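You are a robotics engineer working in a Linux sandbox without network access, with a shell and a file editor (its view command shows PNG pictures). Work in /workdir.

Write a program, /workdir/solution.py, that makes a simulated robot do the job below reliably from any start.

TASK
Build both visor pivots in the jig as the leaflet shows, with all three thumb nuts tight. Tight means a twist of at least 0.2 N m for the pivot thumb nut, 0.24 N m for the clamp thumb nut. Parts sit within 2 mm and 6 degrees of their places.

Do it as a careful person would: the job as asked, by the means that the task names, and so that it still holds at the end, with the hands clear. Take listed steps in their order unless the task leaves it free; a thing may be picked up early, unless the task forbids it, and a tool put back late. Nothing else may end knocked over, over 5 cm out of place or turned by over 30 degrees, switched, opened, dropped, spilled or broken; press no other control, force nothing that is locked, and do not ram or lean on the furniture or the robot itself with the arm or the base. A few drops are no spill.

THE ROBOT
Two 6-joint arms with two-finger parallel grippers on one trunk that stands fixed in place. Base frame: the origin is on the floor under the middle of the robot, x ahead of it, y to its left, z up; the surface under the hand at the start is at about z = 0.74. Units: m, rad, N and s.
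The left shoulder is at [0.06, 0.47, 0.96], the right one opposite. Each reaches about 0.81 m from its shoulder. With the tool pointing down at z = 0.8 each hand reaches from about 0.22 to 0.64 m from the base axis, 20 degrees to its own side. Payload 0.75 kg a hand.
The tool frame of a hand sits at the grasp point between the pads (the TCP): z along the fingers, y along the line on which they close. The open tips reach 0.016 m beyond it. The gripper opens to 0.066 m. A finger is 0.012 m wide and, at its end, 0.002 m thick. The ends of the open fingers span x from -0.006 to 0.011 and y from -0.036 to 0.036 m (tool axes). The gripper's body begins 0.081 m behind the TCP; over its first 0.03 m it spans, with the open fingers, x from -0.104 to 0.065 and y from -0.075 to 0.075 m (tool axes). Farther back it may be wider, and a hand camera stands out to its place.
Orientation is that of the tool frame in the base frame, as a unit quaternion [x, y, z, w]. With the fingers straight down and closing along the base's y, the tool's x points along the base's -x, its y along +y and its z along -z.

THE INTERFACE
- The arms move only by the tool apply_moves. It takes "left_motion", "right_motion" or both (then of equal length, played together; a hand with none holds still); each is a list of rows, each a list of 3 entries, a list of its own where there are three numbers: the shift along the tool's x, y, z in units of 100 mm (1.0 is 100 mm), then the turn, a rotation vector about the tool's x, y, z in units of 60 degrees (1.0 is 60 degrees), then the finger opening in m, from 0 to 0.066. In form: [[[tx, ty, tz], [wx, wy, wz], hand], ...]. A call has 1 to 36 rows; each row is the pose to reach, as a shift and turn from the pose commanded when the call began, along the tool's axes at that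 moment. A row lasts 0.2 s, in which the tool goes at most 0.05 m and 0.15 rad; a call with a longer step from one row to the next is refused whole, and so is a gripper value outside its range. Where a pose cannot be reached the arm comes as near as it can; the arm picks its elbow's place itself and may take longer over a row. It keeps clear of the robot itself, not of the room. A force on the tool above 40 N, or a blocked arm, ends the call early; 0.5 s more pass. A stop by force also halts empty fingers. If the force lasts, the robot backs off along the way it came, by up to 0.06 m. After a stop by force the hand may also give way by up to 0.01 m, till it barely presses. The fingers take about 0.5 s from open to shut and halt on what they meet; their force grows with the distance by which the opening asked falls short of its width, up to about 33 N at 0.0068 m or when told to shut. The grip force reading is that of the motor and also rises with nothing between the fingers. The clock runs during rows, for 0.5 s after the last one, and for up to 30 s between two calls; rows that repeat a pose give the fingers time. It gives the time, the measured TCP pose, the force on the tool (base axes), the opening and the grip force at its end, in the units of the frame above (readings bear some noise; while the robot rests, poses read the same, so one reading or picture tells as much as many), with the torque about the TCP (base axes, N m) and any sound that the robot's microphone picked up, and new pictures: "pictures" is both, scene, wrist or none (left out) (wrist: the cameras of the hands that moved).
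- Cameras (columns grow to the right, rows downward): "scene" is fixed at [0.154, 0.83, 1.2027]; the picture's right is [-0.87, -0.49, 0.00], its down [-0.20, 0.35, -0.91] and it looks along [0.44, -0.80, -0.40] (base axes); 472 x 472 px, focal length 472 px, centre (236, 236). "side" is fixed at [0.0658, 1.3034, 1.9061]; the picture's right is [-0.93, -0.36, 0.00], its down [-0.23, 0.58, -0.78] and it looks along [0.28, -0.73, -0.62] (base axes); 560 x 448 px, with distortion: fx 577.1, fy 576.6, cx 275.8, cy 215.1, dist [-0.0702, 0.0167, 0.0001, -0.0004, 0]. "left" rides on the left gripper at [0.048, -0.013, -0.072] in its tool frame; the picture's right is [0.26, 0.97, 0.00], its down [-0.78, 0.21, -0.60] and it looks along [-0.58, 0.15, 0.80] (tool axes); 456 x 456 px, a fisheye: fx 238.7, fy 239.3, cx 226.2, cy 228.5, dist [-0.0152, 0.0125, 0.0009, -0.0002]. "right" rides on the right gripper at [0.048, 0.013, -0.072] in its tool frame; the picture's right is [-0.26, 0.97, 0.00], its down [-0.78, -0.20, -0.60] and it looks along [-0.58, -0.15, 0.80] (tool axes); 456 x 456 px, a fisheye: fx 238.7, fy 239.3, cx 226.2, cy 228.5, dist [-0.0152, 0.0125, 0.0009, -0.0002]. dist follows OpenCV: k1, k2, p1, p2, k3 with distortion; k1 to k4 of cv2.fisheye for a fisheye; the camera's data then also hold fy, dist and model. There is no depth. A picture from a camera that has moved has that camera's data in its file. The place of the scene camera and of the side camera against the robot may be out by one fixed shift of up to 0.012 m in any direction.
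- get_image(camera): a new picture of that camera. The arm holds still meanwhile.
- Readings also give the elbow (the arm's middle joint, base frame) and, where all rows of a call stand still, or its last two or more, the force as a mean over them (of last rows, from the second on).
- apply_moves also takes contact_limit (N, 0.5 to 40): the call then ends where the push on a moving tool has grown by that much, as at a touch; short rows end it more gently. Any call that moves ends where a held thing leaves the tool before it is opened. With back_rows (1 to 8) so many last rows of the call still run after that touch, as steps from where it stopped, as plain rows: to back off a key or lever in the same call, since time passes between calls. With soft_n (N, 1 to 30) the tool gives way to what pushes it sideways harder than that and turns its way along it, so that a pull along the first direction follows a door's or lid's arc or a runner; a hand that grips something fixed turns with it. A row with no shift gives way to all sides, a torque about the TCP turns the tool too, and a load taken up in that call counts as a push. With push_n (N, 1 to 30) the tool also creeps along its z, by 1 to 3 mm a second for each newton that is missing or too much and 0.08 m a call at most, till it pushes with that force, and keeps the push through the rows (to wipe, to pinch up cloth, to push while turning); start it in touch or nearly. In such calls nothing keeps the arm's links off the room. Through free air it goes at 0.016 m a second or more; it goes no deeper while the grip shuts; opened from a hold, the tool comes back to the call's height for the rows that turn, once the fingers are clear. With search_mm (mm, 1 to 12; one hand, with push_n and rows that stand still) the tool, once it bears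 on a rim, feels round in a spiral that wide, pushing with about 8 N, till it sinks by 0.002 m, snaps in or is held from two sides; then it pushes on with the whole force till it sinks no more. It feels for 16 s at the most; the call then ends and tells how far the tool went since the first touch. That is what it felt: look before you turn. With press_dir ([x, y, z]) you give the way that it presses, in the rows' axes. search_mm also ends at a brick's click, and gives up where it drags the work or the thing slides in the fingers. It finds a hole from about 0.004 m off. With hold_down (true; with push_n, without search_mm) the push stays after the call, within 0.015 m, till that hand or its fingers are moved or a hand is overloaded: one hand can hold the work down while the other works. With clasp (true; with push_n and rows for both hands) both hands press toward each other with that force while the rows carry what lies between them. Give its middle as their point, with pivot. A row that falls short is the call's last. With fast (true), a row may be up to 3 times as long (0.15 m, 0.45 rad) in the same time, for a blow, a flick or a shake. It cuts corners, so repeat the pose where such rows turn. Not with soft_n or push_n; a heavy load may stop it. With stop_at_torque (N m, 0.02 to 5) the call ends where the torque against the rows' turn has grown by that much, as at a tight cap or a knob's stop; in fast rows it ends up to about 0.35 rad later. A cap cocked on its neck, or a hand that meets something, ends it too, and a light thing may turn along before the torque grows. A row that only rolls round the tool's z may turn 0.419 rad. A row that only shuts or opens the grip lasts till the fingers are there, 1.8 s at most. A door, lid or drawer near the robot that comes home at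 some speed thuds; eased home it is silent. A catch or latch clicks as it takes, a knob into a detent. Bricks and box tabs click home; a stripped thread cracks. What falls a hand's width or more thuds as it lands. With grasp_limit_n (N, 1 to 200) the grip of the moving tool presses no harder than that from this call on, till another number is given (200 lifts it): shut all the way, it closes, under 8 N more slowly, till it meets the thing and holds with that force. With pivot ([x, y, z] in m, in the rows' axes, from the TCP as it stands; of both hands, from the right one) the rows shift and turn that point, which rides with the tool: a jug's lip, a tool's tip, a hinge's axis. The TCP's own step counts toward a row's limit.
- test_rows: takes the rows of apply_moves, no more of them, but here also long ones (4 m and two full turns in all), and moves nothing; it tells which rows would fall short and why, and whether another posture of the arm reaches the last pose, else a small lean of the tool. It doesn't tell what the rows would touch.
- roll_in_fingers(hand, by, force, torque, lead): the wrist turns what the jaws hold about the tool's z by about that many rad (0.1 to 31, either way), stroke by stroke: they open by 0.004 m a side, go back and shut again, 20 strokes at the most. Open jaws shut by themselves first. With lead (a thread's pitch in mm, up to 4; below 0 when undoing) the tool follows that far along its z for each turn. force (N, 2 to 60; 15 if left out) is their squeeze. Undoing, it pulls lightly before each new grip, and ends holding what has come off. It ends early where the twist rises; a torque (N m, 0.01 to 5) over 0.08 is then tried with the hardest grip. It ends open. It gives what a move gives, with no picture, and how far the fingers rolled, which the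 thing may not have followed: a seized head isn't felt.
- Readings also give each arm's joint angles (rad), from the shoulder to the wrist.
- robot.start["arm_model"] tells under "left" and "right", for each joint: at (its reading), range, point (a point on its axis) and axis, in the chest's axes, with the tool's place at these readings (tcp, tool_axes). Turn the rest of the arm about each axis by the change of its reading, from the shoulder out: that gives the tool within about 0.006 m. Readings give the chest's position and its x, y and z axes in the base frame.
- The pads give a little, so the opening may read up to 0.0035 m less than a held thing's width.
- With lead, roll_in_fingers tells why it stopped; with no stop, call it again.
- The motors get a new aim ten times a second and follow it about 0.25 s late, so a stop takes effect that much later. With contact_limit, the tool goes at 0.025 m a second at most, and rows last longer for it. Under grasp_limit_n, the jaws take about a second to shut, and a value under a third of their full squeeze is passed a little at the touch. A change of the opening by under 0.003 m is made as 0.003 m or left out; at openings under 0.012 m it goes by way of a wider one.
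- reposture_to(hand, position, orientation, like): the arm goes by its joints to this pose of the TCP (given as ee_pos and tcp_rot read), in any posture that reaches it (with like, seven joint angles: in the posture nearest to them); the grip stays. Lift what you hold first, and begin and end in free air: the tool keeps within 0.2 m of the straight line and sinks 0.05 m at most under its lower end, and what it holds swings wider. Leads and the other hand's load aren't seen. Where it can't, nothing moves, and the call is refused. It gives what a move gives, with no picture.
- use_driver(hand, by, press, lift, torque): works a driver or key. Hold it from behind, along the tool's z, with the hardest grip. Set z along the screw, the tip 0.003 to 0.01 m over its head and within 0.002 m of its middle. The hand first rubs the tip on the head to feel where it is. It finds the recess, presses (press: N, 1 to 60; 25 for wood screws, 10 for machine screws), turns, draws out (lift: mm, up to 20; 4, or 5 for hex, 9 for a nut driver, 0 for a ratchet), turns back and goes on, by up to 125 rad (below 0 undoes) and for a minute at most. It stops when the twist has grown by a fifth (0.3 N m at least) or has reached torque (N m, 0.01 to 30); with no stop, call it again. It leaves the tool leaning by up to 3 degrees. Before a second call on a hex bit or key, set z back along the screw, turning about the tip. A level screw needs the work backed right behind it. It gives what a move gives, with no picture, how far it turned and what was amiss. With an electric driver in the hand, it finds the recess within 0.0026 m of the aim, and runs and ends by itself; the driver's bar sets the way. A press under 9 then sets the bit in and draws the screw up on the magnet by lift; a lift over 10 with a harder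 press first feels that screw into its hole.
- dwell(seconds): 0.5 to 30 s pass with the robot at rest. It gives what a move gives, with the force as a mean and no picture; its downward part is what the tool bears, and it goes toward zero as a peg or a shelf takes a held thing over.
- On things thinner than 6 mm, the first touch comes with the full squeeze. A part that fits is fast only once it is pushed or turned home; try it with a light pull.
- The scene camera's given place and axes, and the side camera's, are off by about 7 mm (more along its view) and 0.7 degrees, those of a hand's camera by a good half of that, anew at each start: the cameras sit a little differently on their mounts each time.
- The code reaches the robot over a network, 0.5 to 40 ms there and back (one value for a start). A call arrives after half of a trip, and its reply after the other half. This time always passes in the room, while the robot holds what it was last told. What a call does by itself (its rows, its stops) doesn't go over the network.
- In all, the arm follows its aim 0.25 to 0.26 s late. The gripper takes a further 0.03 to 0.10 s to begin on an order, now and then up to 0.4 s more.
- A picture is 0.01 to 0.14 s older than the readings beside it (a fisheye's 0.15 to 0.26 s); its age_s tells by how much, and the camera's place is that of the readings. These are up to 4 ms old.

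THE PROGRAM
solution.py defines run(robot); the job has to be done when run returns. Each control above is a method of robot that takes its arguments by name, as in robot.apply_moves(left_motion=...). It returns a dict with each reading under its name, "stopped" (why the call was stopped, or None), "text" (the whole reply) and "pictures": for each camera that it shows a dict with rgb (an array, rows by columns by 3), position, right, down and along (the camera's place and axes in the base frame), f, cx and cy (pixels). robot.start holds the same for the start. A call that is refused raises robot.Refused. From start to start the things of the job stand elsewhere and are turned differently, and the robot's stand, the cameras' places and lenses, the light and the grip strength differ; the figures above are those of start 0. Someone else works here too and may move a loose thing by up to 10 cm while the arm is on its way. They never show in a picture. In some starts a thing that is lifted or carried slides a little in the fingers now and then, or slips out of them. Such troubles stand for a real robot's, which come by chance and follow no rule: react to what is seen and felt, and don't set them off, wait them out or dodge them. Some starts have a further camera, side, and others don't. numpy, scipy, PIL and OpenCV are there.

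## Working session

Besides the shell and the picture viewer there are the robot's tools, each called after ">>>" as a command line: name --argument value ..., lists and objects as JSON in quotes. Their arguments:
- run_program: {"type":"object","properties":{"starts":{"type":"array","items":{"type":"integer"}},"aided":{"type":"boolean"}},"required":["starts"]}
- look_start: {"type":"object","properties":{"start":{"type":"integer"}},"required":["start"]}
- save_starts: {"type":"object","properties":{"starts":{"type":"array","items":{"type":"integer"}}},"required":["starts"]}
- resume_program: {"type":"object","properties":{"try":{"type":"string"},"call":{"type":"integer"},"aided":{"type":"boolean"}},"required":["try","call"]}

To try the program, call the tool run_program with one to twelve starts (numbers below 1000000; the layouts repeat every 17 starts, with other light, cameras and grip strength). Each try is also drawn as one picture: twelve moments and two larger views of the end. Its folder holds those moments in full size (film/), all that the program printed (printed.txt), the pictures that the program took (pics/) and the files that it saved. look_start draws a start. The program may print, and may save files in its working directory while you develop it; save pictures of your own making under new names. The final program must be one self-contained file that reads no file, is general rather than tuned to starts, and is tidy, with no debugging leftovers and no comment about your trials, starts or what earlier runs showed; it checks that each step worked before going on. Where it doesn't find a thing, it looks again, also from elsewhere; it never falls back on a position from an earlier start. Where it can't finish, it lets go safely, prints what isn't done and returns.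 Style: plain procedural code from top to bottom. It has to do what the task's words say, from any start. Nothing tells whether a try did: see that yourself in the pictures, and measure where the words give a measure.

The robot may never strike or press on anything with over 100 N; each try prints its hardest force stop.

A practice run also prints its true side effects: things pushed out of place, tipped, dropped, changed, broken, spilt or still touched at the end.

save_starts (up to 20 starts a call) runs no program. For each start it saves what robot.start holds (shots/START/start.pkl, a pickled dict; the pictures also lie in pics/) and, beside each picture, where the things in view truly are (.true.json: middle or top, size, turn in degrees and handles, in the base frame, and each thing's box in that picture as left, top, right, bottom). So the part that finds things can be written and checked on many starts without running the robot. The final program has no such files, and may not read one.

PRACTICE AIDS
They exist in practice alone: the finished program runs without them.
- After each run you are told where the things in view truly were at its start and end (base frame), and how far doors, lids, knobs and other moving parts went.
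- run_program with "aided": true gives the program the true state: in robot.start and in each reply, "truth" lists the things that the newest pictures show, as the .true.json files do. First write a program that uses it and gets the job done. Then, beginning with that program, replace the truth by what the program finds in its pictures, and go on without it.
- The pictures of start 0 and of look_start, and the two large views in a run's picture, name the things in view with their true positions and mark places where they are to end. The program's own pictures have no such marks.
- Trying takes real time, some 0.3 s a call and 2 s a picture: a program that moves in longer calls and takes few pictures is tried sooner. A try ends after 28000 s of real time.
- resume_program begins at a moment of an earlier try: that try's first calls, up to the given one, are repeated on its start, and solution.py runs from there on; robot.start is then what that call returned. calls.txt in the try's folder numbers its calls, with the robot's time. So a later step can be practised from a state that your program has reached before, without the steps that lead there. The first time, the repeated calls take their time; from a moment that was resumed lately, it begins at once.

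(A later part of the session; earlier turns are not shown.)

```bash
cd /workdir && cat src/f_grip.py src/e_part.py
```

```text
# ---------------------------------------------------------------- planning grips and resting places

# For each part: where along it the pads take it, how high over its foot the fingertips end, its width there.
GRIPS = dict(plate=(13.5, 3.0, 53.3), clamp=(0, 5.5, 31.5), pawl=(-2, 3.5, 11.8), buffer=(0, 3.2, 12.5),
             catch=(13.5, 3.5, 12.0), wheel=(0, 3.3, 36.5), cover=(4, 2.8, 54.2), nut=(0, 3.5, 25.0))
HOUSING = np.array(list(product((-109, 70), (-80, 80), (-76, -146))))    # the gripper's body and its way in
HOUSING_PLANES = solid(HOUSING)
CELL = 2.5
CORNER = np.array([150, -750])
TAKEN = 99


def use(hand):
    """Gets the other arm out of this hand's way."""
    park(HANDS[hand == 'left'])


def standing(skip=None):
    """All that stands on the table, as (kind, pose)."""
    jig = state['things']['jig']
    return [('board', state['things'][hand]) for hand in HANDS] + [('jig', jig)] * (skip != 'jig') \
        + [(kind, jig @ T) for kind, T in state['built'] if skip != 'jig'] \
        + [(part['kind'], part['pose']) for part in state['loose'] if part is not skip]


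def hand_points(opening):
    """Points on the fingers."""
    blade = FINGER[0].reshape(2, 2, 2, 3)
    blade = np.array([blade[0] + (blade[1] - blade[0]) * k for k in (0, 0.07, 0.2, 0.4, 0.7, 1)])
    points = np.concatenate([(blade[:, 0] + (blade[:, 1] - blade[:, 0]) * k).reshape(-1, 3) for k in (0, 0.5, 1)])
    points = points + [0, opening / 2, 0]
    return np.r_[points, points * [1, -1, 1]]


def room(T, opening, things):
    """How near the hand comes to the table or to these things."""
    points = apply(T, np.r_[hand_points(opening), HOUSING])
    gaps, low = [points[:, 2].min() - TABLE], apply(T, HOUSING)[:, 2].min() < TABLE + 66
    for kind, U in things:
        if low:
            gaps.append(-depth_in(HOUSING_PLANES, apply(inv(T) @ U, SHAPES[kind]['edges'][::3, :3])).max())
        if norm(U[:2, 3] - T[:2, 3]) < 2 * SHAPES[kind]['size'] + 120:
            bodies = SHAPES[kind]['solids'] if is_over('jig', U[:3, 3]) else [SHAPES[kind]['hull']]
            gaps += [-depth_in(planes, apply(inv(U), points)).max() for planes in bodies]
    return min(gaps)


def grip_on(kind, spin, pitch=0.0, roll=0.0, x=None):
    """The tool's pose in the part's frame, with the part in the middle of the pads."""
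    return flat(GRIPS[kind][0] if x is None else x, 0, GRIPS[kind][1] + 2.5, spin) @ DOWN @ turn(y=pitch) \
        @ turn(x=roll) @ shift(-4, 0, 2.5 - TIP)


def spins(kind):
    return np.radians(np.arange(0, 360, 15 if SHAPES[kind].get('round') else 180))


def reachable(hand, T, limit=REACH - 10):
    """Whether the hand gets to a pose and to the place above it, with some turn of the wrist to spare."""
    if any(stretch(hand, U) > limit or not clear_of_trunk(U) for U in (T, T @ shift(z=-30))):
        return False
    q = posture(hand, T)
    return q is not None and abs(q[5]) < HIGHEST[5] - 0.2


def free_opening(T, width, things):
    """The opening with which the hand best gets down to a grip, and the room that it then has."""
    openings = [min(OPEN, width + extra) for extra in (14, 10, 7)]
    return max(((o, min(2.5, room(T, o, things), (o - width) / 2 - 2.5)) for o in openings), key=lambda c: c[1])


def floor_plan(skip):
    """The height of the free surfaces over the table, and TAKEN elsewhere."""
    plan = np.zeros((260, 600), np.uint8)
    for kind, T in standing(skip):
        outline = cv2.convexHull(cells_of(apply(T, SHAPES[kind]['corners']))[:, ::-1].astype(np.int32))
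        cv2.fillConvexPoly(plan, outline, 8 if kind == 'board' else TAKEN)
    return plan


def cells_of(points):
    return np.round((points[..., :2] - CORNER) / CELL).astype(int).clip(0, (259, 599))


def footprint(kind, margin):
    """Points that cover a part's outline, widened by a margin."""
    low, high = SHAPES[kind]['corners'].min(0) - margin, SHAPES[kind]['corners'].max(0) + margin
    xs, ys = (np.linspace(a, b, int((b - a) / 7) + 2) for a, b in zip(low[:2], high[:2]))
    points = np.array([(x, y, 0) for x in xs for y in ys])
    return points[norm(points) < high[0] + 1] if SHAPES[kind].get('round') else points


def resting_places(part, takers):
    """Poses in which a part would lie flat and free where one of these hands reaches it from straight above."""
    kind, plan, front = part['kind'], floor_plan(part), state['front']
    sides = [state['things'][hand][1, 3] for hand in HANDS]
    grid = np.array([(x, y, 0) for x in np.arange(front + 30, front + 290, 8.0)
                     for y in np.arange(sides[1] - 100, sides[0] + 100, 8.0)])
    far = np.min([norm((grid - arms[hand]['shoulder'])[:, :2]) for hand in takers], 0)
    grid, places = grid[(far < REACH - 24) & (far > 290)], []
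    for margin in (24, 15):
        for yaw in np.radians(np.arange(0, 360, 15)):
            U = turn(z=yaw) @ shift(-GRIPS[kind][0])
            points = grid[:, None] + apply(U, footprint(kind, margin))
            heights = plan[tuple(np.moveaxis(cells_of(points), -1, 0))]
            good = (np.ptp(heights, axis=1) == 0) & (heights[:, 0] < TAKEN) & (points[..., 0].min(1) > front)
            cost = norm(grid[:, :2] - middle_of(part)[:2]) + 300 * (margin < 20)
            places += [(cost[k], shift(*grid[k, :2], TABLE + heights[k, 0].item()) @ U) for k in np.flatnonzero(good)]
    return np.array([T for _, T in sorted(places, key=lambda pair: pair[0])]).reshape(-1, 4, 4)


def rough_grips(part):
    """All ways to take a part as it lies, the plainest first: (tool in the part's frame, width)."""
    kind, found = part['kind'], []
    x, _, width = GRIPS[kind]
    places = [(spin, x, width, 0) for spin in spins(kind)]
    if kind in ('pawl', 'catch'):
        middle, length = SHAPES[kind]['middle'][0], np.ptp(SHAPES[kind]['corners'][:, 0])
        places += [(spin, middle + d, width, 0.1) for spin in spins(kind) for d in (-5, 5)]
        places += [(spin + np.pi / 2, middle, length, 0.5) for spin in spins(kind)]
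    if kind in ('plate', 'cover'):
        places += [(spin, other, width, 0.2) for spin in spins(kind) for other in (-8, 26, 42)]
    for spin, x, width, cost in places:
        for pitch in np.radians(np.arange(-135, 225, 7.5)):
            for roll in [0] + [k * 3 / width for k in (-1, 1)]:
                G = grip_on(kind, spin, pitch, roll, x)
                lean = tilt_of(part['pose'] @ G @ DOWN)
                if lean < 0.9:
                    found.append((cost + lean + tilt_of(G @ DOWN) + abs(roll) * width / 8, G, width))
    return [(G, width) for _, G, width in sorted(found, key=lambda c: c[0])]


def plan_move(part, takers):
    """A way to take a part and lay it down flat for one of the takers: (hand, grip, opening, tool at the end)."""
    things, grips = standing(part), rough_grips(part)
    nearest = sorted(HANDS, key=lambda h: norm(middle_of(part) - arms[h]['shoulder']))
    for goals in (resting_places(part, takers), resting_places(part, nearest[:1])):
        for needed in (2.0, 0.7):
            for hand in nearest:
                for G, width in grips:
                    if stretch(hand, part['pose'] @ G) > REACH - 10:
                        continue
                    opening, gap = free_opening(part['pose'] @ G, width, things)
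                    if gap < needed:
                        G = G @ shift(z=-1.5)
                        opening, gap = free_opening(part['pose'] @ G, width, things)
                    if gap < needed or not reachable(hand, part['pose'] @ G):
                        continue
                    end = way_down(hand, goals @ righted(part['kind'], G), opening, things)
                    if end is not None:
                        return hand, G, opening, end
    return None


def way_down(hand, ends, opening, things):
    """An early one of these poses of the tool that the hand reaches with room to let go, or None."""
    far = norm((ends @ [0, 0, -WRIST, 1])[:, :3] - arms[hand]['shoulder'])
    ends = ends[(far < REACH - 20) & (far > 300)][:200:5]
    return next((T for T in ends if reachable(hand, T) and room(T, opening, things) > 1), None)


def righted(kind, G):
    """The tool's pose to a resting place when it sets a part down as upright as the hand's lean allows."""
    lean, pad = tilt_of(G @ DOWN), apply(G, [4, 0, TIP - 2.5])
    axis = unit(np.cross(G[:3, 2], [0, 0, -1]))
    U = shift(*pad) @ turn(*axis * max(0, lean - 0.8)) @ shift(*-pad)
    tips = apply(U @ G, hand_points(15))[:, 2].min()
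    return shift(z=max(1 - lowest(kind, U), 2.2 - tips)) @ U @ G


def plan_drag(part, hand):
    """A way to draw a part toward the shoulder with shut fingers behind it: (poses of the tool, shift), or None."""
    middle, things, found = middle_of(part), standing(part), []
    points, inward = apply(part['pose'], SHAPES[part['kind']]['edges'][:, :3]), arms[hand]['shoulder'] - middle
    for slant, height in product(np.arange(-1, 1.1, 0.2), (2.5, 10.5)):
        U = flat(*middle[:2], TABLE + height, np.arctan2(inward[1], inward[0]) + slant)
        along, aside, up = apply(inv(U), points).T
        path = [within_reach(hand, U @ flat(along[abs(aside) < 12].min() + x, 0, TIP, np.pi) @ DOWN, REACH - 14)
                for x in range(-22, 51, 12)]
        if up[abs(aside) < 12].max() > 3 and all(reachable(hand, T, REACH) and room(T, 0, things) > 1 for T in path):
            rub = max(depth_in(SHAPES[kind]['hull'], apply(inv(T), points + U[:3, 0] * d)).max()
                      for kind, T in things for d in (20, 40, 60))
            found.append((max(rub, 0) + 3 * abs(slant) + height / 2, path, 57 * U[:3, 0]))
    return min(found, key=lambda c: c[0])[1:] if found else None


# ---------------------------------------------------------------- taking and laying down

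def settle_at(hand, goal, tolerance=1.2, **options):
    """Moves to a pose, and again while it has come to rest off it. Tells whether it has got there."""
    move(hand, goal, pace=14, rest=1, **options)
    gap = pose_gap(goal, tool(hand))
    note('   arrive', gap * [1, 1, 1, 1e3, 1e3, 1e3])  #D
    for _ in range(3):
        if abs(pose_gap(goal, tool(hand))[:3]).max() > tolerance:
            move(hand, goal, rest=1, **options)
            note('   again ', pose_gap(goal, tool(hand)) * [1, 1, 1, 1e3, 1e3, 1e3])  #D
    return norm(pose_gap(goal, tool(hand))[:3]) < tolerance + 3


def in_hand(hand, view, slack=1.0):
    """Fits the held part to a view of the fingers. Tells whether it is still there."""
    hold, view = arms[hand]['holds'], dict(prepare(view), q=None)
    kind, expected = hold['kind'], hold['pose']
    spread = np.array([2, 1, 0.5, 0.01, 0.03, 0.02]) * slack
    if SHAPES[kind].get('round'):
        expected = expected @ turn(z=-yaw_of(DOWN @ expected))
        spread[5] = 0.001
    starts = [expected, slide(kind, [expected], view, 12)[0][1]]
    result = max((fit(kind, T, [view], spread, prior=expected) for T in starts), key=lambda r: r['score'])
    note('   in hand', kind, unstep(inv(expected) @ result['pose']) * [1, 1, 1, 1e3, 1e3, 1e3],  #D
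         round(result['score'], 2), round(result['seen'], 2), 'gap %.1f' % gap_of(hand))  #D
    hold['pose'] = result['pose']
    return result['score'] > 0.35


def take(hand, part, G, opening):
    """Picks a part up with the grip G. Tells whether the hand has it."""
    kind = part['kind']
    use(hand)
    arms[hand]['opening'] = opening
    travel(hand, part['pose'] @ G @ shift(z=-30))
    renew_command(hand)
    view = take_view(hand)
    start = slide(kind, [part['pose']], view, 16)[0][1]
    result = fit(kind, start, [view], [4, 4, 0.1, 0.002, 0.002, 0.001 if SHAPES[kind].get('round') else 0.05])
    keep('hover', view, kind=kind, pose=result['pose'])  #D
    note('take', hand, kind, unstep(inv(part['pose']) @ result['pose']) * [1, 1, 1, 1e3, 1e3, 1e3],  #D
         round(result['score'], 2))  #D
    if result['score'] < 0.42 or norm((result['pose'] - part['pose'])[:3, 3]) > 7:
        return False
    part['pose'] = result['pose']
    if not settle_at(hand, part['pose'] @ G):
        draw_back(hand)
        return False
    set_fingers(hand, 0, pictures='wrist', grasp_limit_n=200)
    held = inv(tool(hand)) @ part['pose']
    held[1, 3] -= apply(held, [apply(G, [4, 0, TIP - 2.5])[0], 0, 5])[1]
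    view = take_view(hand)
    arms[hand]['holds'] = dict(kind=kind, pose=held, gap=gap_of(hand))
    state['loose'] = [other for other in state['loose'] if other is not part]
    gripped = gap_of(hand) > 4 and in_hand(hand, view)
    keep('closed', view, kind=kind, held=arms[hand]['holds']['pose'])  #D
    if gripped:
        draw_back(hand)
    else:
        let_go(hand, opening)
    return gripped


def let_go(hand, opening):
    """Opens the fingers and draws them back from what they held."""
    if arms[hand]['holds']:
        release(hand)
    set_fingers(hand, min(OPEN, opening))
    draw_back(hand)


def put_down(hand, end, opening):
    travel(hand, end @ shift(z=-30))
    move(hand, end, pace=14, rest=1)
    let_go(hand, opening)


def draw_near(part):
    """Draws a part toward the nearer shoulder."""
    hand = min(HANDS, key=lambda h: norm(middle_of(part) - arms[h]['shoulder']))
    plan = plan_drag(part, hand)
    if plan is None:
        raise Trouble('there is no way to take the %s' % part['kind'])
    path, d = plan
    note('drag', hand, part['kind'], show(path[0] @ DOWN), d)  #D
    use(hand)
    set_fingers(hand, 0, grasp_limit_n=200)
    travel(hand, path[0] @ shift(z=-30))
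    settle_at(hand, path[0])
    move(hand, *path[1:], pace=8, rest=1)
    note('   dragged', pose_gap(path[-1], tool(hand))[:3])  #D
    move(hand, shift(*d[:2] / -8, 3) @ tool(hand))
    draw_back(hand)
    part['pose'] = shift(*d) @ part['pose']


def lay_aside(part, takers):
    """Lays a part down flat and free, if it can be where one of the takers reaches it. With no grip, draws it nearer."""
    plan = plan_move(part, takers)
    if plan is None:
        return draw_near(part)
    hand, G, opening, end = plan
    note('lay aside', hand, part['kind'], 'grip', show(G @ DOWN), 'to', show(end @ DOWN))  #D
    if take(hand, part, G, opening):
        put_down(hand, end, opening)


def free_hand(hand):
    """After a mishap: lays down what the hand holds, or lets go where it is, and lifts it clear."""
    hold = arms[hand]['holds']
    if hold:
        draw_back(hand)
        part, opening = dict(kind=hold['kind'], pose=tool(hand) @ hold['pose']), min(OPEN, hold['gap'] + 10)
        end = way_down(hand, resting_places(part, [hand]) @ righted(hold['kind'], inv(hold['pose'])), opening, standing())
        if end is None:
            raise Trouble('there is no room to lay down the %s' % hold['kind'])
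        put_down(hand, end, opening)
    elif tool(hand)[2, 3] < CLEAR - 40:
        let_go(hand, gap_of(hand) + 9)


# ---------------------------------------------------------------- loose parts

def middle_of(part):
    return apply(part['pose'], SHAPES[part['kind']]['middle'])


def lowest(kind, T):
    return apply(T, SHAPES[kind]['corners'])[:, 2].min()


def is_over(name, point, margin=0.0):
    reach = SHAPES['jig' if name == 'jig' else 'board']['corners'].max(0)[:2] + margin
    return (abs(apply(inv(state['things'][name]), point)[:2]) < reach).all()


def levels_at(point):
    """The heights at which a part may lie there."""
    if is_over('jig', point, 5):
        return TABLE + DECK + np.array([0, 9, 19, -DECK][:4 if len(state['built']) else 1])
    return [TABLE + 8 * any(is_over(hand, point) for hand in HANDS)]


def viewpoint(hand, point, distance, bearing, slant):
    """A pose from which the camera sees a point past the fingertips, looking by slant toward the bearing."""
    out = point - arms[hand]['shoulder']
    for lean in np.arange(0, 1.1, 0.06):
        for spin in (np.pi / 2, -np.pi / 2, np.pi) if point[0] > state['front'] + 270 else (0, np.pi / 2):
            T = shift(*point) @ turn(z=np.arctan2(out[1], out[0])) @ turn(y=-lean) \
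                @ turn(slant * np.sin(bearing), -slant * np.cos(bearing)) @ turn(z=spin) @ DOWN \
                @ turn(y=0.2) @ shift(-36, 0, -distance)
            if stretch(hand, T) < REACH - 6 and T[2, 3] > TABLE + 68 and clear_of_trunk(T) \
                    and posture(hand, T) is not None:
                return T
    raise Trouble('the %s hand cannot look at %s' % (hand, point.round()))


def attitudes(kind, any_way):
    """The ways in which a part may be turned: flat, or else also leaning on an edge, on its side or upside down."""
    yaws = [0] if SHAPES[kind].get('round') else np.radians(np.arange(0, 360, 10))
    if not any_way:
        return [turn(z=yaw) for yaw in yaws]
    if SHAPES[kind].get('round'):
        leans = [turn(z=a) @ turn(x=b) for a in np.radians(np.arange(0, 360, 30)) for b in (0.25, 0.5, 0.75)]
        return leans + [turn(z=a) @ turn(x=np.pi / 2) for a in np.radians(np.arange(0, 180, 15))]
    leans = [turn(y=0.3), turn(y=-0.3)]
    if SHAPES[kind]['size'] < 35:
        leans += [turn(x=a) for a in (0.6, -0.6, np.pi / 2)] + [turn(y=0.6), turn(y=-0.6)]
    else:
        leans += [turn(x=0.35), turn(x=-0.35)]
    if kind == 'catch':
        leans += [turn(x=-np.pi / 2), turn(x=np.pi) @ turn(y=-0.18)]
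    return [turn(z=yaw) @ lean for yaw in yaws for lean in leans]


def guesses(kind, point, level, turns, views, radius):
    """The few poses near a point that match two views best."""
    middle, found = SHAPES[kind]['middle'], []
    eyes = [camera(view)[:3, 3] for view in views]
    starts = [shift(*point[:2], level - lowest(kind, R @ shift(*-middle))) @ R @ shift(*-middle) for R in turns]
    for first, T in slide(kind, starts, views[0], radius, blur=1 + radius / 25)[:10]:
        for size in (1, 0.5) if SHAPES[kind]['size'] > 25 else ():
            nudges = np.r_[np.zeros((1, 3)), np.eye(3), -np.eye(3)] * [0.16, 0.12, 0.06] * size
            first, T = slide(kind, [T @ shift(*middle) @ turn(*d) @ shift(*-middle) for d in nudges], views[0], 4,
                             blur=1 + size)[0]
        second, U = slide(kind, [T], views[1], 18, blur=1.5)[0]
        a, b = (unit(apply(pose, middle) - eye) for pose, eye in zip((T, U), eyes))
        along = np.linalg.lstsq(np.transpose([a, -b]), eyes[1] - eyes[0], rcond=None)[0]
        miss = norm(eyes[0] + a * along[0] - eyes[1] - b * along[1])
        found.append((first + second / (1 + (miss / 4) ** 2),
                      shift(*eyes[0] + a * along[0] - apply(T, middle)) @ T))
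    return [T for _, T in sorted(found, key=lambda pair: -pair[0])[:5]]


def measure(kind, point, views, radius):
    """The pose of a part near a point, and whether it lies flat."""
    spread = [6, 6, 6, 0.3, 0.3, 0.001 if SHAPES[kind].get('round') else 0.3]
    results = []
    for any_way in (False, True):
        results += [fit(kind, T, views, spread, reaches=(4, 3, 2, 2, 1.5)) for level in levels_at(point)
                    for T in guesses(kind, point, level, attitudes(kind, any_way), views, radius)]
        best = max(results, key=lambda r: r['score'] - 0.12 * (tilt_of(r['pose']) > 2))
        best['flat'] = tilt_of(best['pose']) < 0.02 + 2.2 / SHAPES[kind]['size']
        if best['flat'] and best['score'] > 0.68:
            break
    T, middle = best['pose'], SHAPES[kind]['middle']
    best['raw'] = T  #D
    if best['flat']:
        T = flat(*apply(T, middle), yaw_of(T)) @ shift(*-middle)
    if lowest(kind, T) < TABLE + 14 or not is_over('jig', apply(T, middle), SHAPES[kind]['size']):
        corners = apply(T, SHAPES[kind]['corners'])
        T = shift(z=max(TABLE + 8 * any(is_over(hand, p, -2.5) for hand in HANDS) - p[2] for p in corners)) @ T
    return dict(best, pose=T)


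def examine(part):
    """Takes a close look at a loose part from two sides, and from two more if that doesn't show it."""
    point = middle_of(part)
    hand = min(HANDS, key=lambda h: norm(point - arms[h]['shoulder']))
    use(hand)
    arms[hand]['opening'] = OPEN
    for bearings in ((1.3, -1.3), (-2.3, 0.7)):
        views = [look_from(hand, viewpoint(hand, point, 70, bearing, 0.3)) for bearing in bearings]
        result = measure(part['kind'], point, views, 30)
        for view in views:  #D
            keep('examine', view, kind=part['kind'], pose=result['pose'], point=point)  #D
        note('examine', part['kind'], show(result['pose']), show(result['raw'])[[2, 4]], result['flat'], round(result['score'], 2))  #D
        built = [state['things']['jig'] @ T for kind, T in state['built'] if kind == part['kind']]
        if result['score'] > 0.52 and all(norm((result['pose'] - T)[:3, 3]) > 9 for T in built):
            return part.update(pose=result['pose'], flat=result['flat'])
    state['mistaken'].append(part)
    raise Trouble('the %s is not where it seemed to be' % part['kind'])
```

```bash
cd /workdir && cat src/d_find.py
```

```text
# ---------------------------------------------------------------- the table from above

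BOARDS_APART = 610.0
HUES = dict(catch=31, pawl=63, clamp=85, cover=-147, buffer=-117)      # degrees, as colours_of measures them


def grid_of(cell):
    """The places of the cells of a map of the table: rows along x, columns along y."""
    return np.stack(np.meshgrid(np.arange(150, 740, cell), np.arange(-650, 750, cell), indexing='ij'), -1)


def from_above(views, points, feature):
    """The mean over all views of a feature of the table as it looks from above, the steepest views counting most."""
    total, weight = 0, 0.02
    for view in views:
        C = camera(prepare(view))
        white = np.percentile([other['rgb'][100:300:4, 130:330:4] for other in views if other['hand'] == view['hand']],
                              60, axis=(0, 1, 2))
        pixels = project(view, apply(inv(C), points))
        steep = (((C[2, 3] - points[..., 2]) / norm(points - C[:3, 3]) - 0.45) / 0.45).clip(0, 1)
        seen = (cv2.erode(is_free(view, pixels).astype(np.uint8), np.ones((7, 7))) * steep ** 3)[..., None]
        total = total + feature(sample(view['sharp'], pixels) * np.float32(150 / white)) * seen.astype(np.float32)
        weight = weight + seen
    return (total / weight).astype(np.float32)


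def colours_of(image):
    """Lightness, redness and yellowness against the table."""
    red, green, blue = np.moveaxis(np.log((image + 6) / 156), -1, 0)
    return (red + green + blue) / 3, red - green, (red + green - 2 * blue) * 0.578


def outline_match(kind, grain, cell, yaw=0.0):
    """How well the edges of a shape's top match a grain image from above, for each place of its origin."""
    rows = SHAPES[kind]['edges']
    rows = rows[(rows[:, 11] > 0.5) & (abs(rows[:, 2] - SHAPES[kind]['height']) < 0.1)]
    places, along = (apply(turn(z=yaw), rows[:, k:k + 3]) for k in (0, 3))
    half = int(abs(places[:, :2]).max() / cell) + 2
    kernel = np.zeros((2 * half + 1, 2 * half + 1, 2), np.float32)
    wanted = np.c_[along[:, 0] ** 2 - along[:, 1] ** 2, -2 * along[:, 0] * along[:, 1]]
    np.add.at(kernel, tuple(np.round(places[:, :2] / cell + half).astype(int).T), wanted * rows[:, 12:13])
    return sum(cv2.filter2D(grain[..., k], -1, kernel[..., k], borderType=cv2.BORDER_CONSTANT)
               for k in (0, 1)) / rows[:, 12].sum()


def area_match(kind, image, cell, yaw, rim):
    """By how much an image from above is higher inside a shape than on a rim round it, for each place of its middle."""
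    half = int((SHAPES[kind]['size'] + rim) / cell) + 2
    corners = apply(turn(z=yaw), SHAPES[kind]['corners'] - SHAPES[kind]['middle'])[:, 1::-1] / cell + half
    inside = np.zeros((2 * half + 1,) * 2, np.uint8)
    cv2.fillConvexPoly(inside, cv2.convexHull(np.round(corners * 16).astype(np.int32)), 1, shift=4)
    around = cv2.dilate(inside, np.ones((3, 3)), iterations=round(rim / cell)) - inside
    return cv2.filter2D(image, -1, inside / inside.sum() - around / around.sum(), borderType=cv2.BORDER_CONSTANT)


def fixture_map(views):
    """The table from above: the grain of its edges, and how yellow its pale surfaces are."""
    def feature(image):
        _, red, yellow = colours_of(image)
        return np.dstack([edge_grain(image), (yellow / 0.08).clip(-1, 1) * (np.hypot(red, yellow) < 0.3)])

    points = np.insert(grid_of(2.5), 2, TABLE + 10, axis=-1)
    return cv2.GaussianBlur(from_above(views, points, feature), (0, 0), 1.5)


def best_place(kind, image, yaws, yellower, middle, leeway):
    """The pose, within leeway of middle, in which a board or the jig best matches a fixture map."""
    points = grid_of(2.5)
    scores = np.array([outline_match(kind, image, 2.5, yaw) + yellower * area_match(kind, image[..., 2], 2.5, yaw, 25)
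                       for yaw in yaws])
    k, i, j = np.unravel_index(np.where((abs(points - middle) < leeway).all(-1), scores, -9).argmax(), scores.shape)
    return flat(*points[i, j], TABLE, yaws[k])


def find_fixtures(views):
    """Rough poses of the jig and of the two boards to either side of it: the left board and the jig are bluer than
    the table, the right board is yellower. Also finds the table's front edge."""
    image, slants = fixture_map(views), np.radians(np.arange(-24, 25, 3))
    left = best_place('board', image, slants, -1, (450, 360), (120, 200))
    right = best_place('board', image, slants, 1, left[:2, 3] - (0, BOARDS_APART), 80)
    middle = (left + right)[:2, 3] / 2
    xs, ys = grid_of(2.5)[:, 0, 0], grid_of(2.5)[0, :, 1]
    across = np.percentile(-image[:, abs(ys - middle[1]) < 300, 0], 40, axis=1)
    state['front'] = xs[np.where(abs(middle[0] - xs - 197) < 42, across, -9).argmax()]
    jig = best_place('jig', image, np.radians(np.arange(0, 180, 3)), -0.7, middle, (190, 170))
    return dict(left=left, right=right, jig=jig)


def find_parts(views):
    """Rough poses of all parts that are still to be fitted: by their colours, and wheels and pivot nuts by their
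    rims and dark holes or, where they lean, by edges that run all ways."""
    def feature(image):
        light, red, yellow = colours_of(image)
        vivid, grain = np.hypot(red, yellow), cv2.blur(edge_grain(image), (2, 2))
        maps = [(vivid > 0.45) * (abs(wrap(np.arctan2(yellow, red) - np.radians(hue))) < 0.2) for hue in HUES.values()]
        maps.append(((-light - 0.35) / 0.3).clip(0, 1) * (vivid < 0.35))
        grey = cv2.blur(np.float32((vivid < 0.3) & (light > -1)), (15, 15)) ** 2
        all_ways = (cv2.blur(norm(grain), (21, 21)) - norm(cv2.blur(grain, (21, 21)))) * ~on_jig
        radius = norm(np.mgrid[-14:15, -14:15].T) * cell
        for kind, hole, share in (('wheel', 6.35, 0), ('nut', 3.4, 0.6)):
            inside, disc = radius < hole - 0.5, (radius > hole + 1.5) & (radius < SHAPES[kind]['size'] - 2)
            darker = (cv2.filter2D(light, -1, disc / disc.sum() - inside / inside.sum()) / 0.6).clip(0, 1)
            match = outline_match(kind, grain, cell) + 0.6 * darker
            maps.append((cv2.dilate(match, np.ones((5, 5))) + share * all_ways) * grey)
        return np.dstack(maps).astype(np.float32)

    cell, things, parts = 1.25, state['things'], []
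    x, y = np.moveaxis(grid_of(cell), -1, 0)
    on_jig = (abs(apply(inv(things['jig']), np.dstack([x, y, x * 0]))[..., :2]) < (135, 55)).all(-1)
    points = np.dstack([x, y, TABLE + 12 + 20 * on_jig])
    zone = (abs(x - state['front'] - 195) < 187) & (y < things['left'][1, 3] + 150) & (y > things['right'][1, 3] - 260)
    maps = cv2.GaussianBlur(from_above(views, points, feature), (0, 0), 1) * zone[..., None]
    for kind, image in zip(list(HUES) + ['plate', 'wheel', 'nut'], np.moveaxis(maps, -1, 0)):
        yaws = [0] if SHAPES[kind].get('round') else np.radians(np.arange(0, 360 if kind == 'plate' else 180, 12))
        grey = kind in ('wheel', 'nut')
        scores = np.array([image if grey else area_match(kind, image, cell, yaw, 8) for yaw in yaws])
        known = [(other, things['jig'] @ T) for other, T in state['built']] + [(p['kind'], p['pose']) for p in parts]
        for other, T in known:
            if other == kind or grey and other in ('wheel', 'clamp'):
                radius = SHAPES[other]['size'] + (10 if other == kind else 3)
                scores *= norm((points - apply(T, SHAPES[other]['middle']))[..., :2]) > radius
        if state['built'] and kind != STEPS[len(state['built'])][0]:
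            scores *= ~on_jig
        for part in state['mistaken']:
            scores *= 1 - 0.4 * (part['kind'] == kind) * (norm((points - middle_of(part))[..., :2]) < 20)
        for _ in range(sum(job[0] == kind for job in STEPS[len(state['built']):])):
            k, i, j = np.unravel_index(scores.argmax(), scores.shape)
            note('found', kind, points[i, j], round(float(scores.max()), 2))  #D
            if scores[k, i, j] > 0.1:
                pose = flat(*points[i, j] - [0, 0, 8], yaws[k]) @ shift(*-SHAPES[kind]['middle'][:2])
                parts.append(dict(kind=kind, pose=pose, flat=False))
            scores *= norm(points - points[i, j]) > min(2 * SHAPES[kind]['size'], 50)
        note('  next', kind, round(float(scores.max()), 2))  #D
    return parts


# ---------------------------------------------------------------- calibration

def find_mount(hand, views):
    """Sets the camera's place on the hand by the fingertips, which stand still in all its views."""
    mean = np.mean([view['rgb'] for view in views], 0).astype(np.float32)
    view = dict(views[0], q=None, sharp=mean, grain=edge_grain(mean), free=np.ones(mean.shape[:2], bool))
    line = range(-16, 17, 4)
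    starts = slide('fingers', [shift(x, y, z) for x in line for y in line for z in line], view, 6, blur=2, level=False)[:12]
    result = max((fit('fingers', start, [view], [8, 8, 8, 0.004, 0.004, 0.004], prior=np.eye(4), reaches=(5, 3, 2, 2))
                  for _, start in starts), key=lambda r: r['score'])
    note('mount', hand, unstep(result['pose']) * [1, 1, 1, 1e3, 1e3, 1e3], round(result['score'], 2))  #D
    if result['score'] < 0.6:
        raise Trouble('the %s camera does not show the fingertips' % hand)
    arms[hand]['mount'] = inv(result['pose']) @ arms[hand]['mount']


def sighting(name, view, result):
    """A fitted pose as a measurement between camera and thing, weighted with the arm's own scatter."""
    U = inv(result['pose']) @ camera(view)
    carry = np.block([[U[:3, :3], np.cross(U[:3, 3], U[:3, :3].T).T], [np.zeros((3, 3)), U[:3, :3]]])
    scatter = carry @ np.diag([0.35] * 3 + [0.0015] * 3) ** 2 @ carry.T
    firmness = result['information'] @ np.linalg.inv(np.eye(6) + scatter @ result['information'])
    values, vectors = np.linalg.eigh((firmness + firmness.T) / 2)
    return dict(name=name, hand=view['hand'], q=view['q'], U=U, weight=(vectors * np.sqrt(values.clip(0))).T)


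def adjust(sightings, things):
    """Finds the errors of both arms, and the poses of things that lie flat, that explain all sightings."""
    names = list(things)
    usual = np.tile([0.04] * 6 + [0.5] * 3 + [0.005] * 3, 2)

    def placed(x):
        return {name: things[name] @ flat(d[0], d[1], 0, d[2]) for name, d in zip(names, x[24:].reshape(-1, 3))}

    def misses(x, poses, s):
        errors = x[12 * HANDS.index(s['hand']):][:12]
        C = forward(s['hand'], s['q'] + errors[:6]) @ mount(s['hand'], errors)
        return s['weight'] @ pose_gap(s['U'] @ inv(C) @ poses[s['name']], np.eye(4))

    x = np.r_[arms['left']['errors'], arms['right']['errors'], np.zeros(3 * len(names))]
    scale = np.r_[usual, [50, 50, 0.2] * len(names)]
    for tolerance in (30, 8, 4, 3):
        trials = [x + 1e-4 * d for d in np.diag(scale)]
        poses, moved = placed(x), [placed(t) for t in trials]
        H, g = np.eye(len(x)), x / scale
        for s in sightings:
            used = np.r_[12 * HANDS.index(s['hand']) + np.arange(12), 24 + 3 * names.index(s['name']) + np.arange(3)]
            r = misses(x, poses, s)
            J = np.transpose([misses(trials[k], moved[k], s) - r for k in used]) / 1e-4
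            s['miss'] = norm(r)
            trust = 1 / (1 + (s['miss'] / tolerance) ** 2)
            H[np.ix_(used, used)] += trust * J.T @ J
            g[used] += trust * J.T @ r
        x = x - scale * np.linalg.solve(H, g)
    arms['left']['errors'], arms['right']['errors'] = x[:12], x[12:24]
    things.update(placed(x))


def sight(name, kind, T, view, radius):
    """Looks for a large thing in one view, up to radius pixels from where it is expected."""
    rows = visible_edges(kind, T, prepare(view))
    if is_free(view, in_picture(rows, view, inv(camera(view)) @ T)[0]).mean() < 0.45 \
            or norm(camera(view)[:3, 3] - T[:3, 3]) > 340:
        return []
    starts = [T]
    if radius:
        starts = [T @ turn(z=a) for a in np.array([-1, 0, 1]) * radius / 600]
        T = slide(kind, starts, view, radius, blur=1 + radius / 18, level=False)[0][1]
        starts = [T @ shift(x, 0, z) for x in (-radius / 3, 0, radius / 3) for z in (-radius / 4, 0, radius / 4)]
        starts = [pose for _, pose in slide(kind, starts, view, 6, blur=2, level=False)[:4]]
    results = [fit(kind, start, [view], [12, 12, 12, 0.05, 0.05, 0.05], reaches=(5, 3, 2, 1.5)[0 if radius else 1:])
               for start in starts]
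    result = max(results, key=lambda r: r['score'])
    return [dict(sighting(name, view, result), score=result['score'])] if result['score'] > 0.3 else []


def calibrate(views, things):
    """Learns the arms' and cameras' errors from views of the jig and the boards, and corrects their poses."""
    for radius in (36, 10, 0):
        sightings = [s for view in views for name, T in things.items()
                     for s in sight(name, 'jig' if name == 'jig' else 'board', T, view, radius)]
        adjust(sightings, things)
    note('calibration', len(sightings), np.array([s['miss'] for s in sightings]))  #D
    for hand in HANDS:  #D
        note(hand, arms[hand]['errors'] * np.repeat([1e3, 1e3, 1, 1e3], 3))  #D
    return sightings
```

```bash
cd /workdir && cat src/c_cam.py
```

```text
# ---------------------------------------------------------------- shapes

def circle(x, y, radius, count=20):
    angles = (np.arange(count) + 0.5) * 2 * np.pi / count
    return np.c_[np.cos(angles), np.sin(angles)] * radius / np.cos(np.pi / count) + [x, y]


def box(x0, x1, y0, y1):
    return np.array([[x1, y1], [x0, y1], [x0, y0], [x1, y0]], float)


def rounded(corners, radius):
    corners, points = np.array(corners, float), []
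    for before, corner, after in zip(np.roll(corners, 1, 0), corners, np.roll(corners, -1, 0)):
        a, b = unit(corner - before), unit(after - corner)
        bend = np.arccos(a @ b)
        centre = corner - a * radius * np.tan(bend / 2) + radius * np.array([-a[1], a[0]])
        angles = np.arctan2(-a[0], a[1]) + bend * np.linspace(0, 1, 5)
        points += list(centre + radius * np.c_[np.cos(angles), np.sin(angles)])
    return np.array(points)


def solid(corners):
    """A convex body as its planes: rows (n, d) with n.p + d <= 0 inside."""
    return np.unique(ConvexHull(corners).equations.round(5), axis=0)


def depth_in(planes, points):
    """How far points lie inside a convex body (below zero: outside)."""
    return -(points @ planes[:, :3].T + planes[:, 3]).max(-1)


def blocked(planes, points, eye):
    """Which of the sight lines from points to the eye pass through a convex body."""
    room = -(points @ planes[:, :3].T + planes[:, 3] + 0.15)
    rate = (eye - points) @ planes[:, :3].T
    t = room / np.where(abs(rate) < 1e-9, 1e-9, rate)
    return np.where(rate < 0, t, 0).max(1).clip(0) < np.where(rate >= 0, t, 1).min(1).clip(None, 1)


def prism(outline, bottom, top, weights=(1, 1, 0.5), tint=(0, 0, 0)):
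    """An upright convex body, the weights of its top, upright and bottom edges, and the colour that sets it off."""
    return outline, bottom, top, weights, tint


def shape(prisms, holes=(), spacing=1.5, **facts):
    """A thing made of prisms, with holes (x, y, radius) through the first.

    Each point on its edges is a row: place, tangent, the normals of its two faces, weight, whether it shows only
    on the outline, and tint."""
    corners = [np.r_[np.c_[o, np.full(len(o), z0)], np.c_[o, np.full(len(o), z1)]] for o, z0, z1, _, _ in prisms]
    solids, up, rows = [solid(c) for c in corners], np.array([0, 0, 1.0]), []
    for outline, z0, z1, weights, tint in prisms:
        ring = np.c_[outline, np.zeros(len(outline))]
        sides = np.roll(ring, -1, 0) - ring
        outward = np.cross(unit(sides), up)
        for j, (corner, side) in enumerate(zip(ring, sides)):
            count = max(1, round(norm(side) / spacing))
            for k in (np.arange(count) + 0.5) / count:
                rows.append(np.r_[corner + side * k + up * z1, unit(side), outward[j], up, weights[0], 0, tint])
                rows.append(np.r_[corner + side * k + up * z0, unit(side), outward[j], -up, weights[2], 0, tint])
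            for z in np.arange(z0 + 1, z1, spacing):
                rows.append(np.r_[corner + up * z, up, outward[j], outward[j - 1], weights[1],
                                  outward[j] @ outward[j - 1] > 0.75, tint])
    rows = np.array([row for row in rows if row[12] > 0])
    for planes in solids:
        for sign in (0.3, -0.3):
            rows = rows[depth_in(planes, rows[:, :3] + sign * unit(rows[:, 6:9] - rows[:, 9:12])) < 0.15]
    for x, y, radius in holes:
        for rim in circle(0, 0, 1, 14):
            rim = unit(np.r_[rim, 0])
            for z, face in ((prisms[0][2], up), (prisms[0][1], -up)):
                rows = np.r_[rows, [np.r_[[x, y, z] + rim * radius, np.cross(rim, up), face, face, 1.5, np.zeros(4)]]]
    corners = np.concatenate(corners)
    return dict(facts, solids=solids, edges=rows, corners=corners, hull=solid(corners), height=prisms[0][2],
                middle=(corners.min(0) + corners.max(0)) / 2 * [1, 1, 0] + up * prisms[0][2] / 2,
                size=norm(np.ptp(corners[:, :2], axis=0)) / 2 / (1.414 if facts.get('round') else 1))


def joined(things):
    """One rigid shape made of several (kind, pose, weight)."""
    edges, solids = [], []
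    for kind, T, weight in things:
        rows = SHAPES[kind]['edges'].copy()
        rows[:, 12] *= weight
        rows[:, :12] = (rows[:, :12].reshape(-1, 3) @ T[:3, :3].T).reshape(-1, 12)
        rows[:, :3] += T[:3, 3]
        edges.append(rows)
        solids += [planes @ inv(T) for planes in SHAPES[kind]['solids']]
    return dict(edges=np.concatenate(edges), solids=solids)


def post(x, y, radius, bottom, top, weights=(1, 1, 0.5), tint=(0, 0, 0)):
    return prism(circle(x, y, radius, 12), bottom, top, weights, tint)


LIGHT, DARK, BRASS = (1, 1, 1), (-1, -1, -1), (1, 0.5, -1.5)
RED, ORANGE, YELLOW, TEAL, BLUE = (2, -1, -1), (2, 0, -2), (1, 1, -2), (-2, 1, 1), (-2, 0, 2)
DECK = 19.0            # height of the jig's top
DOWELS = (37, -21, 2.8), (98, 2, 2.3)
PINS = (30, -16, 2.95), (50, -16, 1.9), (32, 2, 1.9), (47, 16, 2.4)
BODY = rounded([(60, 25), (-24, 28), (-24, -28), (60, -25)], 8)
SHAPES = dict(
    jig=shape([prism(box(-130, 130, -49.7, 49.7), 3, DECK, (1, 1, 0.3)), post(0, 0, 3.8, DECK, 43, (0.7, 0.7, 0.3))]
              + [post(x * side, y * side, radius, DECK, DECK + 6, (0.6, 0.6, 0.3), BRASS)
                 for x, y, radius in DOWELS for side in (1, -1)], spacing=3),
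    plate=shape([prism(BODY, 0, 8, (1, 1, 1), DARK), prism(rounded(box(-44, -18, -10, 10), 3), 0, 8, tint=DARK),
                 post(0, 0, 6, 8, 17.5, (1, 0, 0), LIGHT), post(0, 0, 3, 17.5, 37, (0.7, 0.6, 0), LIGHT),
                 post(-17, 21, 3.4, 8, 18, (0.2, 0.2, 0), DARK), post(56, 0, 3.4, 8, 18, (0.1, 0.2, 0), DARK),
                 post(56, 0, 2, 18, 24, (0.6, 0.2, 0), LIGHT), prism(box(23, 34.5, 23.5, 25.6), 8, 12, (0, 0, 0))]
                + [post(x, y, radius, 8, 16, (1, 0, 0), LIGHT) for x, y, radius in PINS], spacing=2),
    clamp=shape([prism(circle(0, 0, 15.4, 48), 0, 16, tint=YELLOW)], [(0, 0, 4.5)], round=True),
    pawl=shape([prism(np.array([(6.7, 5.9), (-20.4, 5.9), (-33.3, 2), (-33.3, -2), (-20.4, -5.9), (6.7, -5.9)]), 0, 9,
                      tint=ORANGE)], [(0, 0, 2.86)], spacing=1.2),
    buffer=shape([prism(circle(0, 0, 6.25, 28), 0, 9, tint=BLUE)], [(0, 0, 2.4)], round=True),
    catch=shape([prism(box(-8, 48, -6, 6), 0, 9, tint=RED), prism(box(36, 48, -6, 6), 9, 16, tint=RED)],
                [(0, 0, 3.2), (20, 0, 2.3)]),
    wheel=shape([prism(circle(0, 0, 17.8, 54), 0, 9)], [(0, 0, 6.35)], round=True),
    cover=shape([prism(BODY, 0, 8, tint=TEAL)], [(0, 0, 3.5), (56, 0, 2.35)], spacing=2),
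    nut=shape([prism(circle(0, 0, 12.2, 44), 0, 11)], [(0, 0, 3.4)], round=True),
    board=shape([prism(box(-125, 125, -120, 120), 0, 8)], spacing=5))

# One finger, on the side of +y with its pad at y = 0: the blade and its root.
FINGER = [np.array([(x, y, z) for z, xs, ys in levels for x in xs for y in ys]) for levels in (
    [(TIP, (-0.7, 9), (0, 2.5)), (-38, (-20, 20), (5, 26))],
    [(-36, (-19, 20), (4, 28)), (-50, (-24, 29), (5, 42)), (-75, (-45, 20), (5, 60))])]


def fingertips():
    """The edges of the wide open fingers that stand out against the table."""
    rows, toward = [], np.array([0.5, 0, -0.87])
    for side in (1, -1):
        for a, b, out, count in (((9, 2.5, TIP), (14.3, 13.2, -10), (0.2, 0.2, 0.1), 20),
                                 ((9, 0, TIP), (-0.7, 0, TIP), (0, -0.2, 0), 12),
                                 ((-0.7, 0, TIP), (-9.8, 2.5, -10), (0, -0.2, 0), 20)):
            a, b = (np.add(end, [0, OPEN / 2, 0]) * [1, side, 1] for end in (a, b))
            out = np.multiply(out, [1, side, 1])
            rows += [np.r_[a + (b - a) * k, unit(b - a), out + toward, out - toward, 1, 0, DARK]
                     for k in np.linspace(0.15, 0.9, count)]
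    return dict(edges=np.array(rows), solids=[])


SHAPES['fingers'] = fingertips()


# ---------------------------------------------------------------- cameras

def picture_pose(picture):
    T = shift(*1000 * np.array(picture['position']))
    T[:3, :3] = Rotation.from_matrix(np.transpose([picture['right'], picture['down'], picture['along']])).as_matrix()
    return T


def take_view(hand):
    """The picture of this hand in the last reply, with all that is needed to place it."""
    if state['reply']['stopped'] or hand not in (state['reply'].get('pictures') or ()):
        set_fingers(hand, arms[hand]['opening'], pictures='wrist')
    picture = state['reply']['pictures'][hand]
    lens = picture['f'], picture.get('fy', picture['f']), picture['cx'], picture['cy'], np.array(picture['dist'])
    return dict(hand=hand, rgb=np.array(picture['rgb']), lens=lens, q=read_joints(hand), gap=gap_of(hand))


def look_from(hand, goal):
    travel(hand, goal, rest=1, pictures='wrist')
    return take_view(hand)


def mount(hand, errors=None):
    errors = arms[hand]['errors'] if errors is None else errors
    return shift(*errors[6:9]) @ arms[hand]['mount'] @ turn(*errors[9:])


def view_tool(view):
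    """Where the tool was. A view without joint angles is taken in the tool's own frame."""
    return np.eye(4) if view['q'] is None else forward(view['hand'], view['q'] + arms[view['hand']]['errors'][:6])


def camera(view):
    return view_tool(view) @ mount(view['hand'])


def project(view, points):
    """Pixels of points that are given in the camera's frame."""
    fx, fy, cx, cy, k = view['lens']
    r = np.maximum(np.hypot(points[..., 0], points[..., 1]), 1e-9)
    angle = np.arctan2(r, points[..., 2])
    scale = angle * np.polyval([k[3], k[2], k[1], k[0], 1], np.minimum(angle, 1.4) ** 2) / r
    return np.stack([fx * points[..., 0] * scale + cx, fy * points[..., 1] * scale + cy], -1)


def rays(view, pixels):
    """Directions, in the camera's frame, in which pixels look."""
    fx, fy, cx, cy, k = view['lens']
    xy = (np.asarray(pixels, float) - [cx, cy]) / [fx, fy]
    bent = angle = np.maximum(norm(xy), 1e-9)
    for _ in range(4):
        angle = bent / np.polyval([k[3], k[2], k[1], k[0], 1], angle ** 2)
    return np.concatenate([xy * (np.sin(angle) / bent)[..., None], np.cos(angle)[..., None]], -1)


def prepare(view):
    """Adds to a view which of its pixels see past the hand, and the strength and direction of its edges."""
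    if 'free' in view:
        return view
    rows, columns = view['rgb'].shape[:2]
    pixels = np.stack(np.meshgrid(np.arange(0.5, columns, 2), np.arange(0.5, rows, 2)), -1)
    M = mount(view['hand'])
    far = apply(M, 200 * rays(view, pixels.reshape(-1, 2)))
    hidden = (far[:, 2] < M[2, 3] + 35) | (norm(pixels - view['lens'][2:4]).ravel() > 250)
    for side in (1, -1):
        for piece in FINGER:
            hidden |= blocked(solid((piece + [0, view['gap'] / 2, 0]) * [1, side, 1]), far, M[:3, 3])
    hidden = np.pad(hidden.reshape(pixels.shape[:2])[1:-1, 1:-1], 1, constant_values=True).astype(np.uint8)
    hidden = cv2.resize(hidden, (columns, rows), interpolation=cv2.INTER_NEAREST)
    view['free'] = cv2.dilate(hidden, cv2.getStructuringElement(cv2.MORPH_ELLIPSE, (7, 7))) == 0
    view['sharp'] = cv2.GaussianBlur(view['rgb'].astype(np.float32), (0, 0), 0.6)
    view['grain'] = edge_grain(view['sharp']) * view['free'][..., None]
    return view


def edge_grain(image):
    """For each pixel, (cos, sin) of twice the direction across its edge, as long as the edge is clear (0 to 1)."""
    image = cv2.GaussianBlur(image, (0, 0), 0.7)
    level = cv2.GaussianBlur(image.mean(2), (0, 0), 3)[..., None] + 25
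    gx, gy = (cv2.Sobel(image, -1, *d) / 8 / level for d in ((1, 0), (0, 1)))
    grain = np.dstack([(gx * gx - gy * gy).sum(2), (2 * gx * gy).sum(2)])
    return grain / (norm(grain)[..., None] + 0.04 ** 2)


def sample(image, pixels, how=cv2.INTER_LINEAR):
    pixels = pixels.astype(np.float32)
    return cv2.remap(image, pixels[..., 0], pixels[..., 1], how)


def is_free(view, pixels):
    rows, columns = view['free'].shape
    return view['free'][pixels[..., 1].clip(0, rows - 1).astype(int), pixels[..., 0].clip(0, columns - 1).astype(int)]


# ---------------------------------------------------------------- fitting shapes to pictures

def visible_edges(kind, T, view, others=(), C=None):
    """The rows of a shape's edges that a view shows, each tint turned into the fall in colour across its edge:
    from the thing to what lies behind it, or from a top to the darker wall under it."""
    C = camera(view) if C is None else C
    eye, rows = apply(inv(T), C[:3, 3]), SHAPES[kind]['edges']
    first, second = (((eye - rows[:, :3]) * rows[:, k:k + 3]).sum(1) > 0 for k in (6, 9))
    one, two = ((np.cross(rows[:, 3:6], rows[:, :3] - eye) * rows[:, k:k + 3]).sum(1, keepdims=True) for k in (6, 9))
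    fall = np.where((first != second)[:, None], np.sign(one + two) * rows[:, 14:],
                    np.sign(one - two) * (rows[:, 11:12] > 0.9))
    rows = np.c_[rows[:, :14], fall][np.where(rows[:, 13] > 0, first != second, first | second)]
    for other, U in [(kind, T)] * (len(SHAPES[kind]['solids']) > 1) + list(others):
        points, eye = apply(inv(U) @ T, rows[:, :3]), apply(inv(U), C[:3, 3])
        rows = rows[~np.any([blocked(planes, points, eye) for planes in SHAPES[other]['solids']], 0)]
    return rows


def in_picture(rows, view, U):
    """Pixels of edge points and the directions across their edges; U is the shape's pose to the camera."""
    pixels = project(view, apply(U, rows[:, :3]))
    along = unit(project(view, apply(U, rows[:, :3] + 0.1 * rows[:, 3:6])) - pixels)
    return pixels, np.c_[along[:, 1], -along[:, 0]]


def slide(kind, poses, view, radius, others=(), blur=1.0, level=True):
    """Slides each pose over the picture to where its edges match best: at its own height if level, else by turning
    it about the camera. Gives (score, pose), the best first."""
    grain = cv2.GaussianBlur(prepare(view)['grain'], (0, 0), blur)
    line = np.arange(-radius, radius + 0.1, max(1.0, blur))
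    offsets = np.stack(np.meshgrid(line, line), -1).reshape(-1, 2)
    C, found = camera(view), []
    for T in poses:
        rows = visible_edges(kind, T, view, others, C)
        if len(rows) < 8:
            continue
        pixels, n = in_picture(rows, view, inv(C) @ T)
        wanted = np.c_[n[:, 0] ** 2 - n[:, 1] ** 2, 2 * n[:, 0] * n[:, 1]] * rows[:, 12:13]
        scores = np.einsum('pok,pk->o', sample(grain, pixels[:, None] + offsets), wanted) / rows[:, 12].sum()
        middle = np.median(pixels, 0).clip(0, view['free'].shape[::-1])
        a, b = rays(view, [middle, middle + offsets[scores.argmax()]])
        if level:
            a, b = np.array([a, b]) @ C[:3, :3].T
            drop = apply(T, rows[:, :3])[:, 2].mean() - C[2, 3]
            found.append((scores.max(), shift(*(b / b[2] - a / a[2]) * drop) @ T))
        else:
            found.append((scores.max(), C @ turn(*np.cross(a, b)) @ inv(C) @ T))
    return sorted(found, key=lambda pair: -pair[0])


def find_edges(rows, view, U, reach):
    """For each edge point: its direction across, the pixel of the edge found within reach, and how clear that is."""
    pixels, n = in_picture(rows, view, U)
    line = np.arange(-reach - 1, reach + 1.01, 0.25)
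    across = pixels[:, None] + line[:, None] * n[:, None]
    colours = sum(sample(view['sharp'], across + k * n[:, None, ::-1] * [1, -1], cv2.INTER_CUBIC) for k in (-0.6, 0.6))
    rise = (colours[:, 4:] - colours[:, :-4]) / (colours.mean((1, 2), keepdims=True) + 50)
    strength = norm(rise) * np.where((rise * rows[:, None, 14:]).sum(2) > 0, 0.35, 1)
    line, middle = line[3:-3], strength[:, 1:-1]
    merit = np.sqrt(middle) * (middle >= strength[:, 2:]) * (middle >= strength[:, :-2])
    merit = merit * np.exp(-0.5 * (line / reach) ** 2)
    best, each = merit.argmax(1), np.arange(len(rows))
    a, b, c = (strength[each, best + k] for k in range(3))
    found = pixels + n * (line[best] + 0.25 * (0.5 * (a - c) / np.minimum(a - 2 * b + c, -1e-9)).clip(-1, 1))[:, None]
    free = is_free(view, pixels)
    return n, found, (merit.max(1) > 0) * free * b * b / (b * b + 0.045 ** 2), free


def fit(kind, T, views, spread, others=(), prior=None, reaches=(3, 2, 2, 1.5)):
    """Fits a shape's pose to the edges in views. spread: how far the pose may lie from prior, along its own axes.
    Each view after the first may be shifted a little against it.

    Gives the pose, a score from 0 to 1, the share of its edges in sight, and the information on the pose."""
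    prior = T if prior is None else prior
    cameras = [camera(prepare(view)) for view in views]
    shifts = np.zeros((len(views), 3))
    firmness = np.diag(1 / np.square(np.r_[spread, [0.001] * 3, [0.8] * (3 * len(views) - 3)]))
    for reach in reaches:
        matches = []
        for k, (view, C) in enumerate(zip(views, cameras)):
            rows = visible_edges(kind, T, view, others, C)
            if len(rows):
                matches.append((k, view, rows) + find_edges(rows, view, inv(C) @ T @ shift(*shifts[k]), reach))
        for _ in range(3):
            information, pull, sums = 0 * firmness, np.zeros(len(firmness)), np.full(3, 1e-6)
            for k, view, rows, n, found, clear, free in matches:
                U = inv(cameras[k]) @ T @ shift(*shifts[k])
                pixels = project(view, apply(U, rows[:, :3]))
                miss = ((found - pixels) * n).sum(1)
                G = 100 * ((project(view, apply(U, rows[:, :3] + 0.01 * np.eye(3)[:, None])) - pixels) * n).sum(2).T
                J = np.c_[G, np.cross(rows[:, :3], G), np.kron(np.eye(len(views))[k], G)]
                weight = rows[:, 12] * clear / (1 + (miss / (0.35 * reach)) ** 2) ** 2
                information += J.T @ (J * weight[:, None])
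                pull += J.T @ (weight * miss)
                sums += rows[:, 12] @ np.c_[clear * np.exp(-miss ** 2), free, np.ones(len(rows))]
            d = np.linalg.solve(information + firmness, pull - firmness @ np.r_[unstep(inv(prior) @ T), shifts.ravel()])
            T, shifts = T @ step(d[:6]), shifts + d[6:].reshape(-1, 3)
    return dict(pose=T, score=sums[0] / max(sums[1], 15), seen=sums[1] / sums[2], information=information[:6, :6])
```

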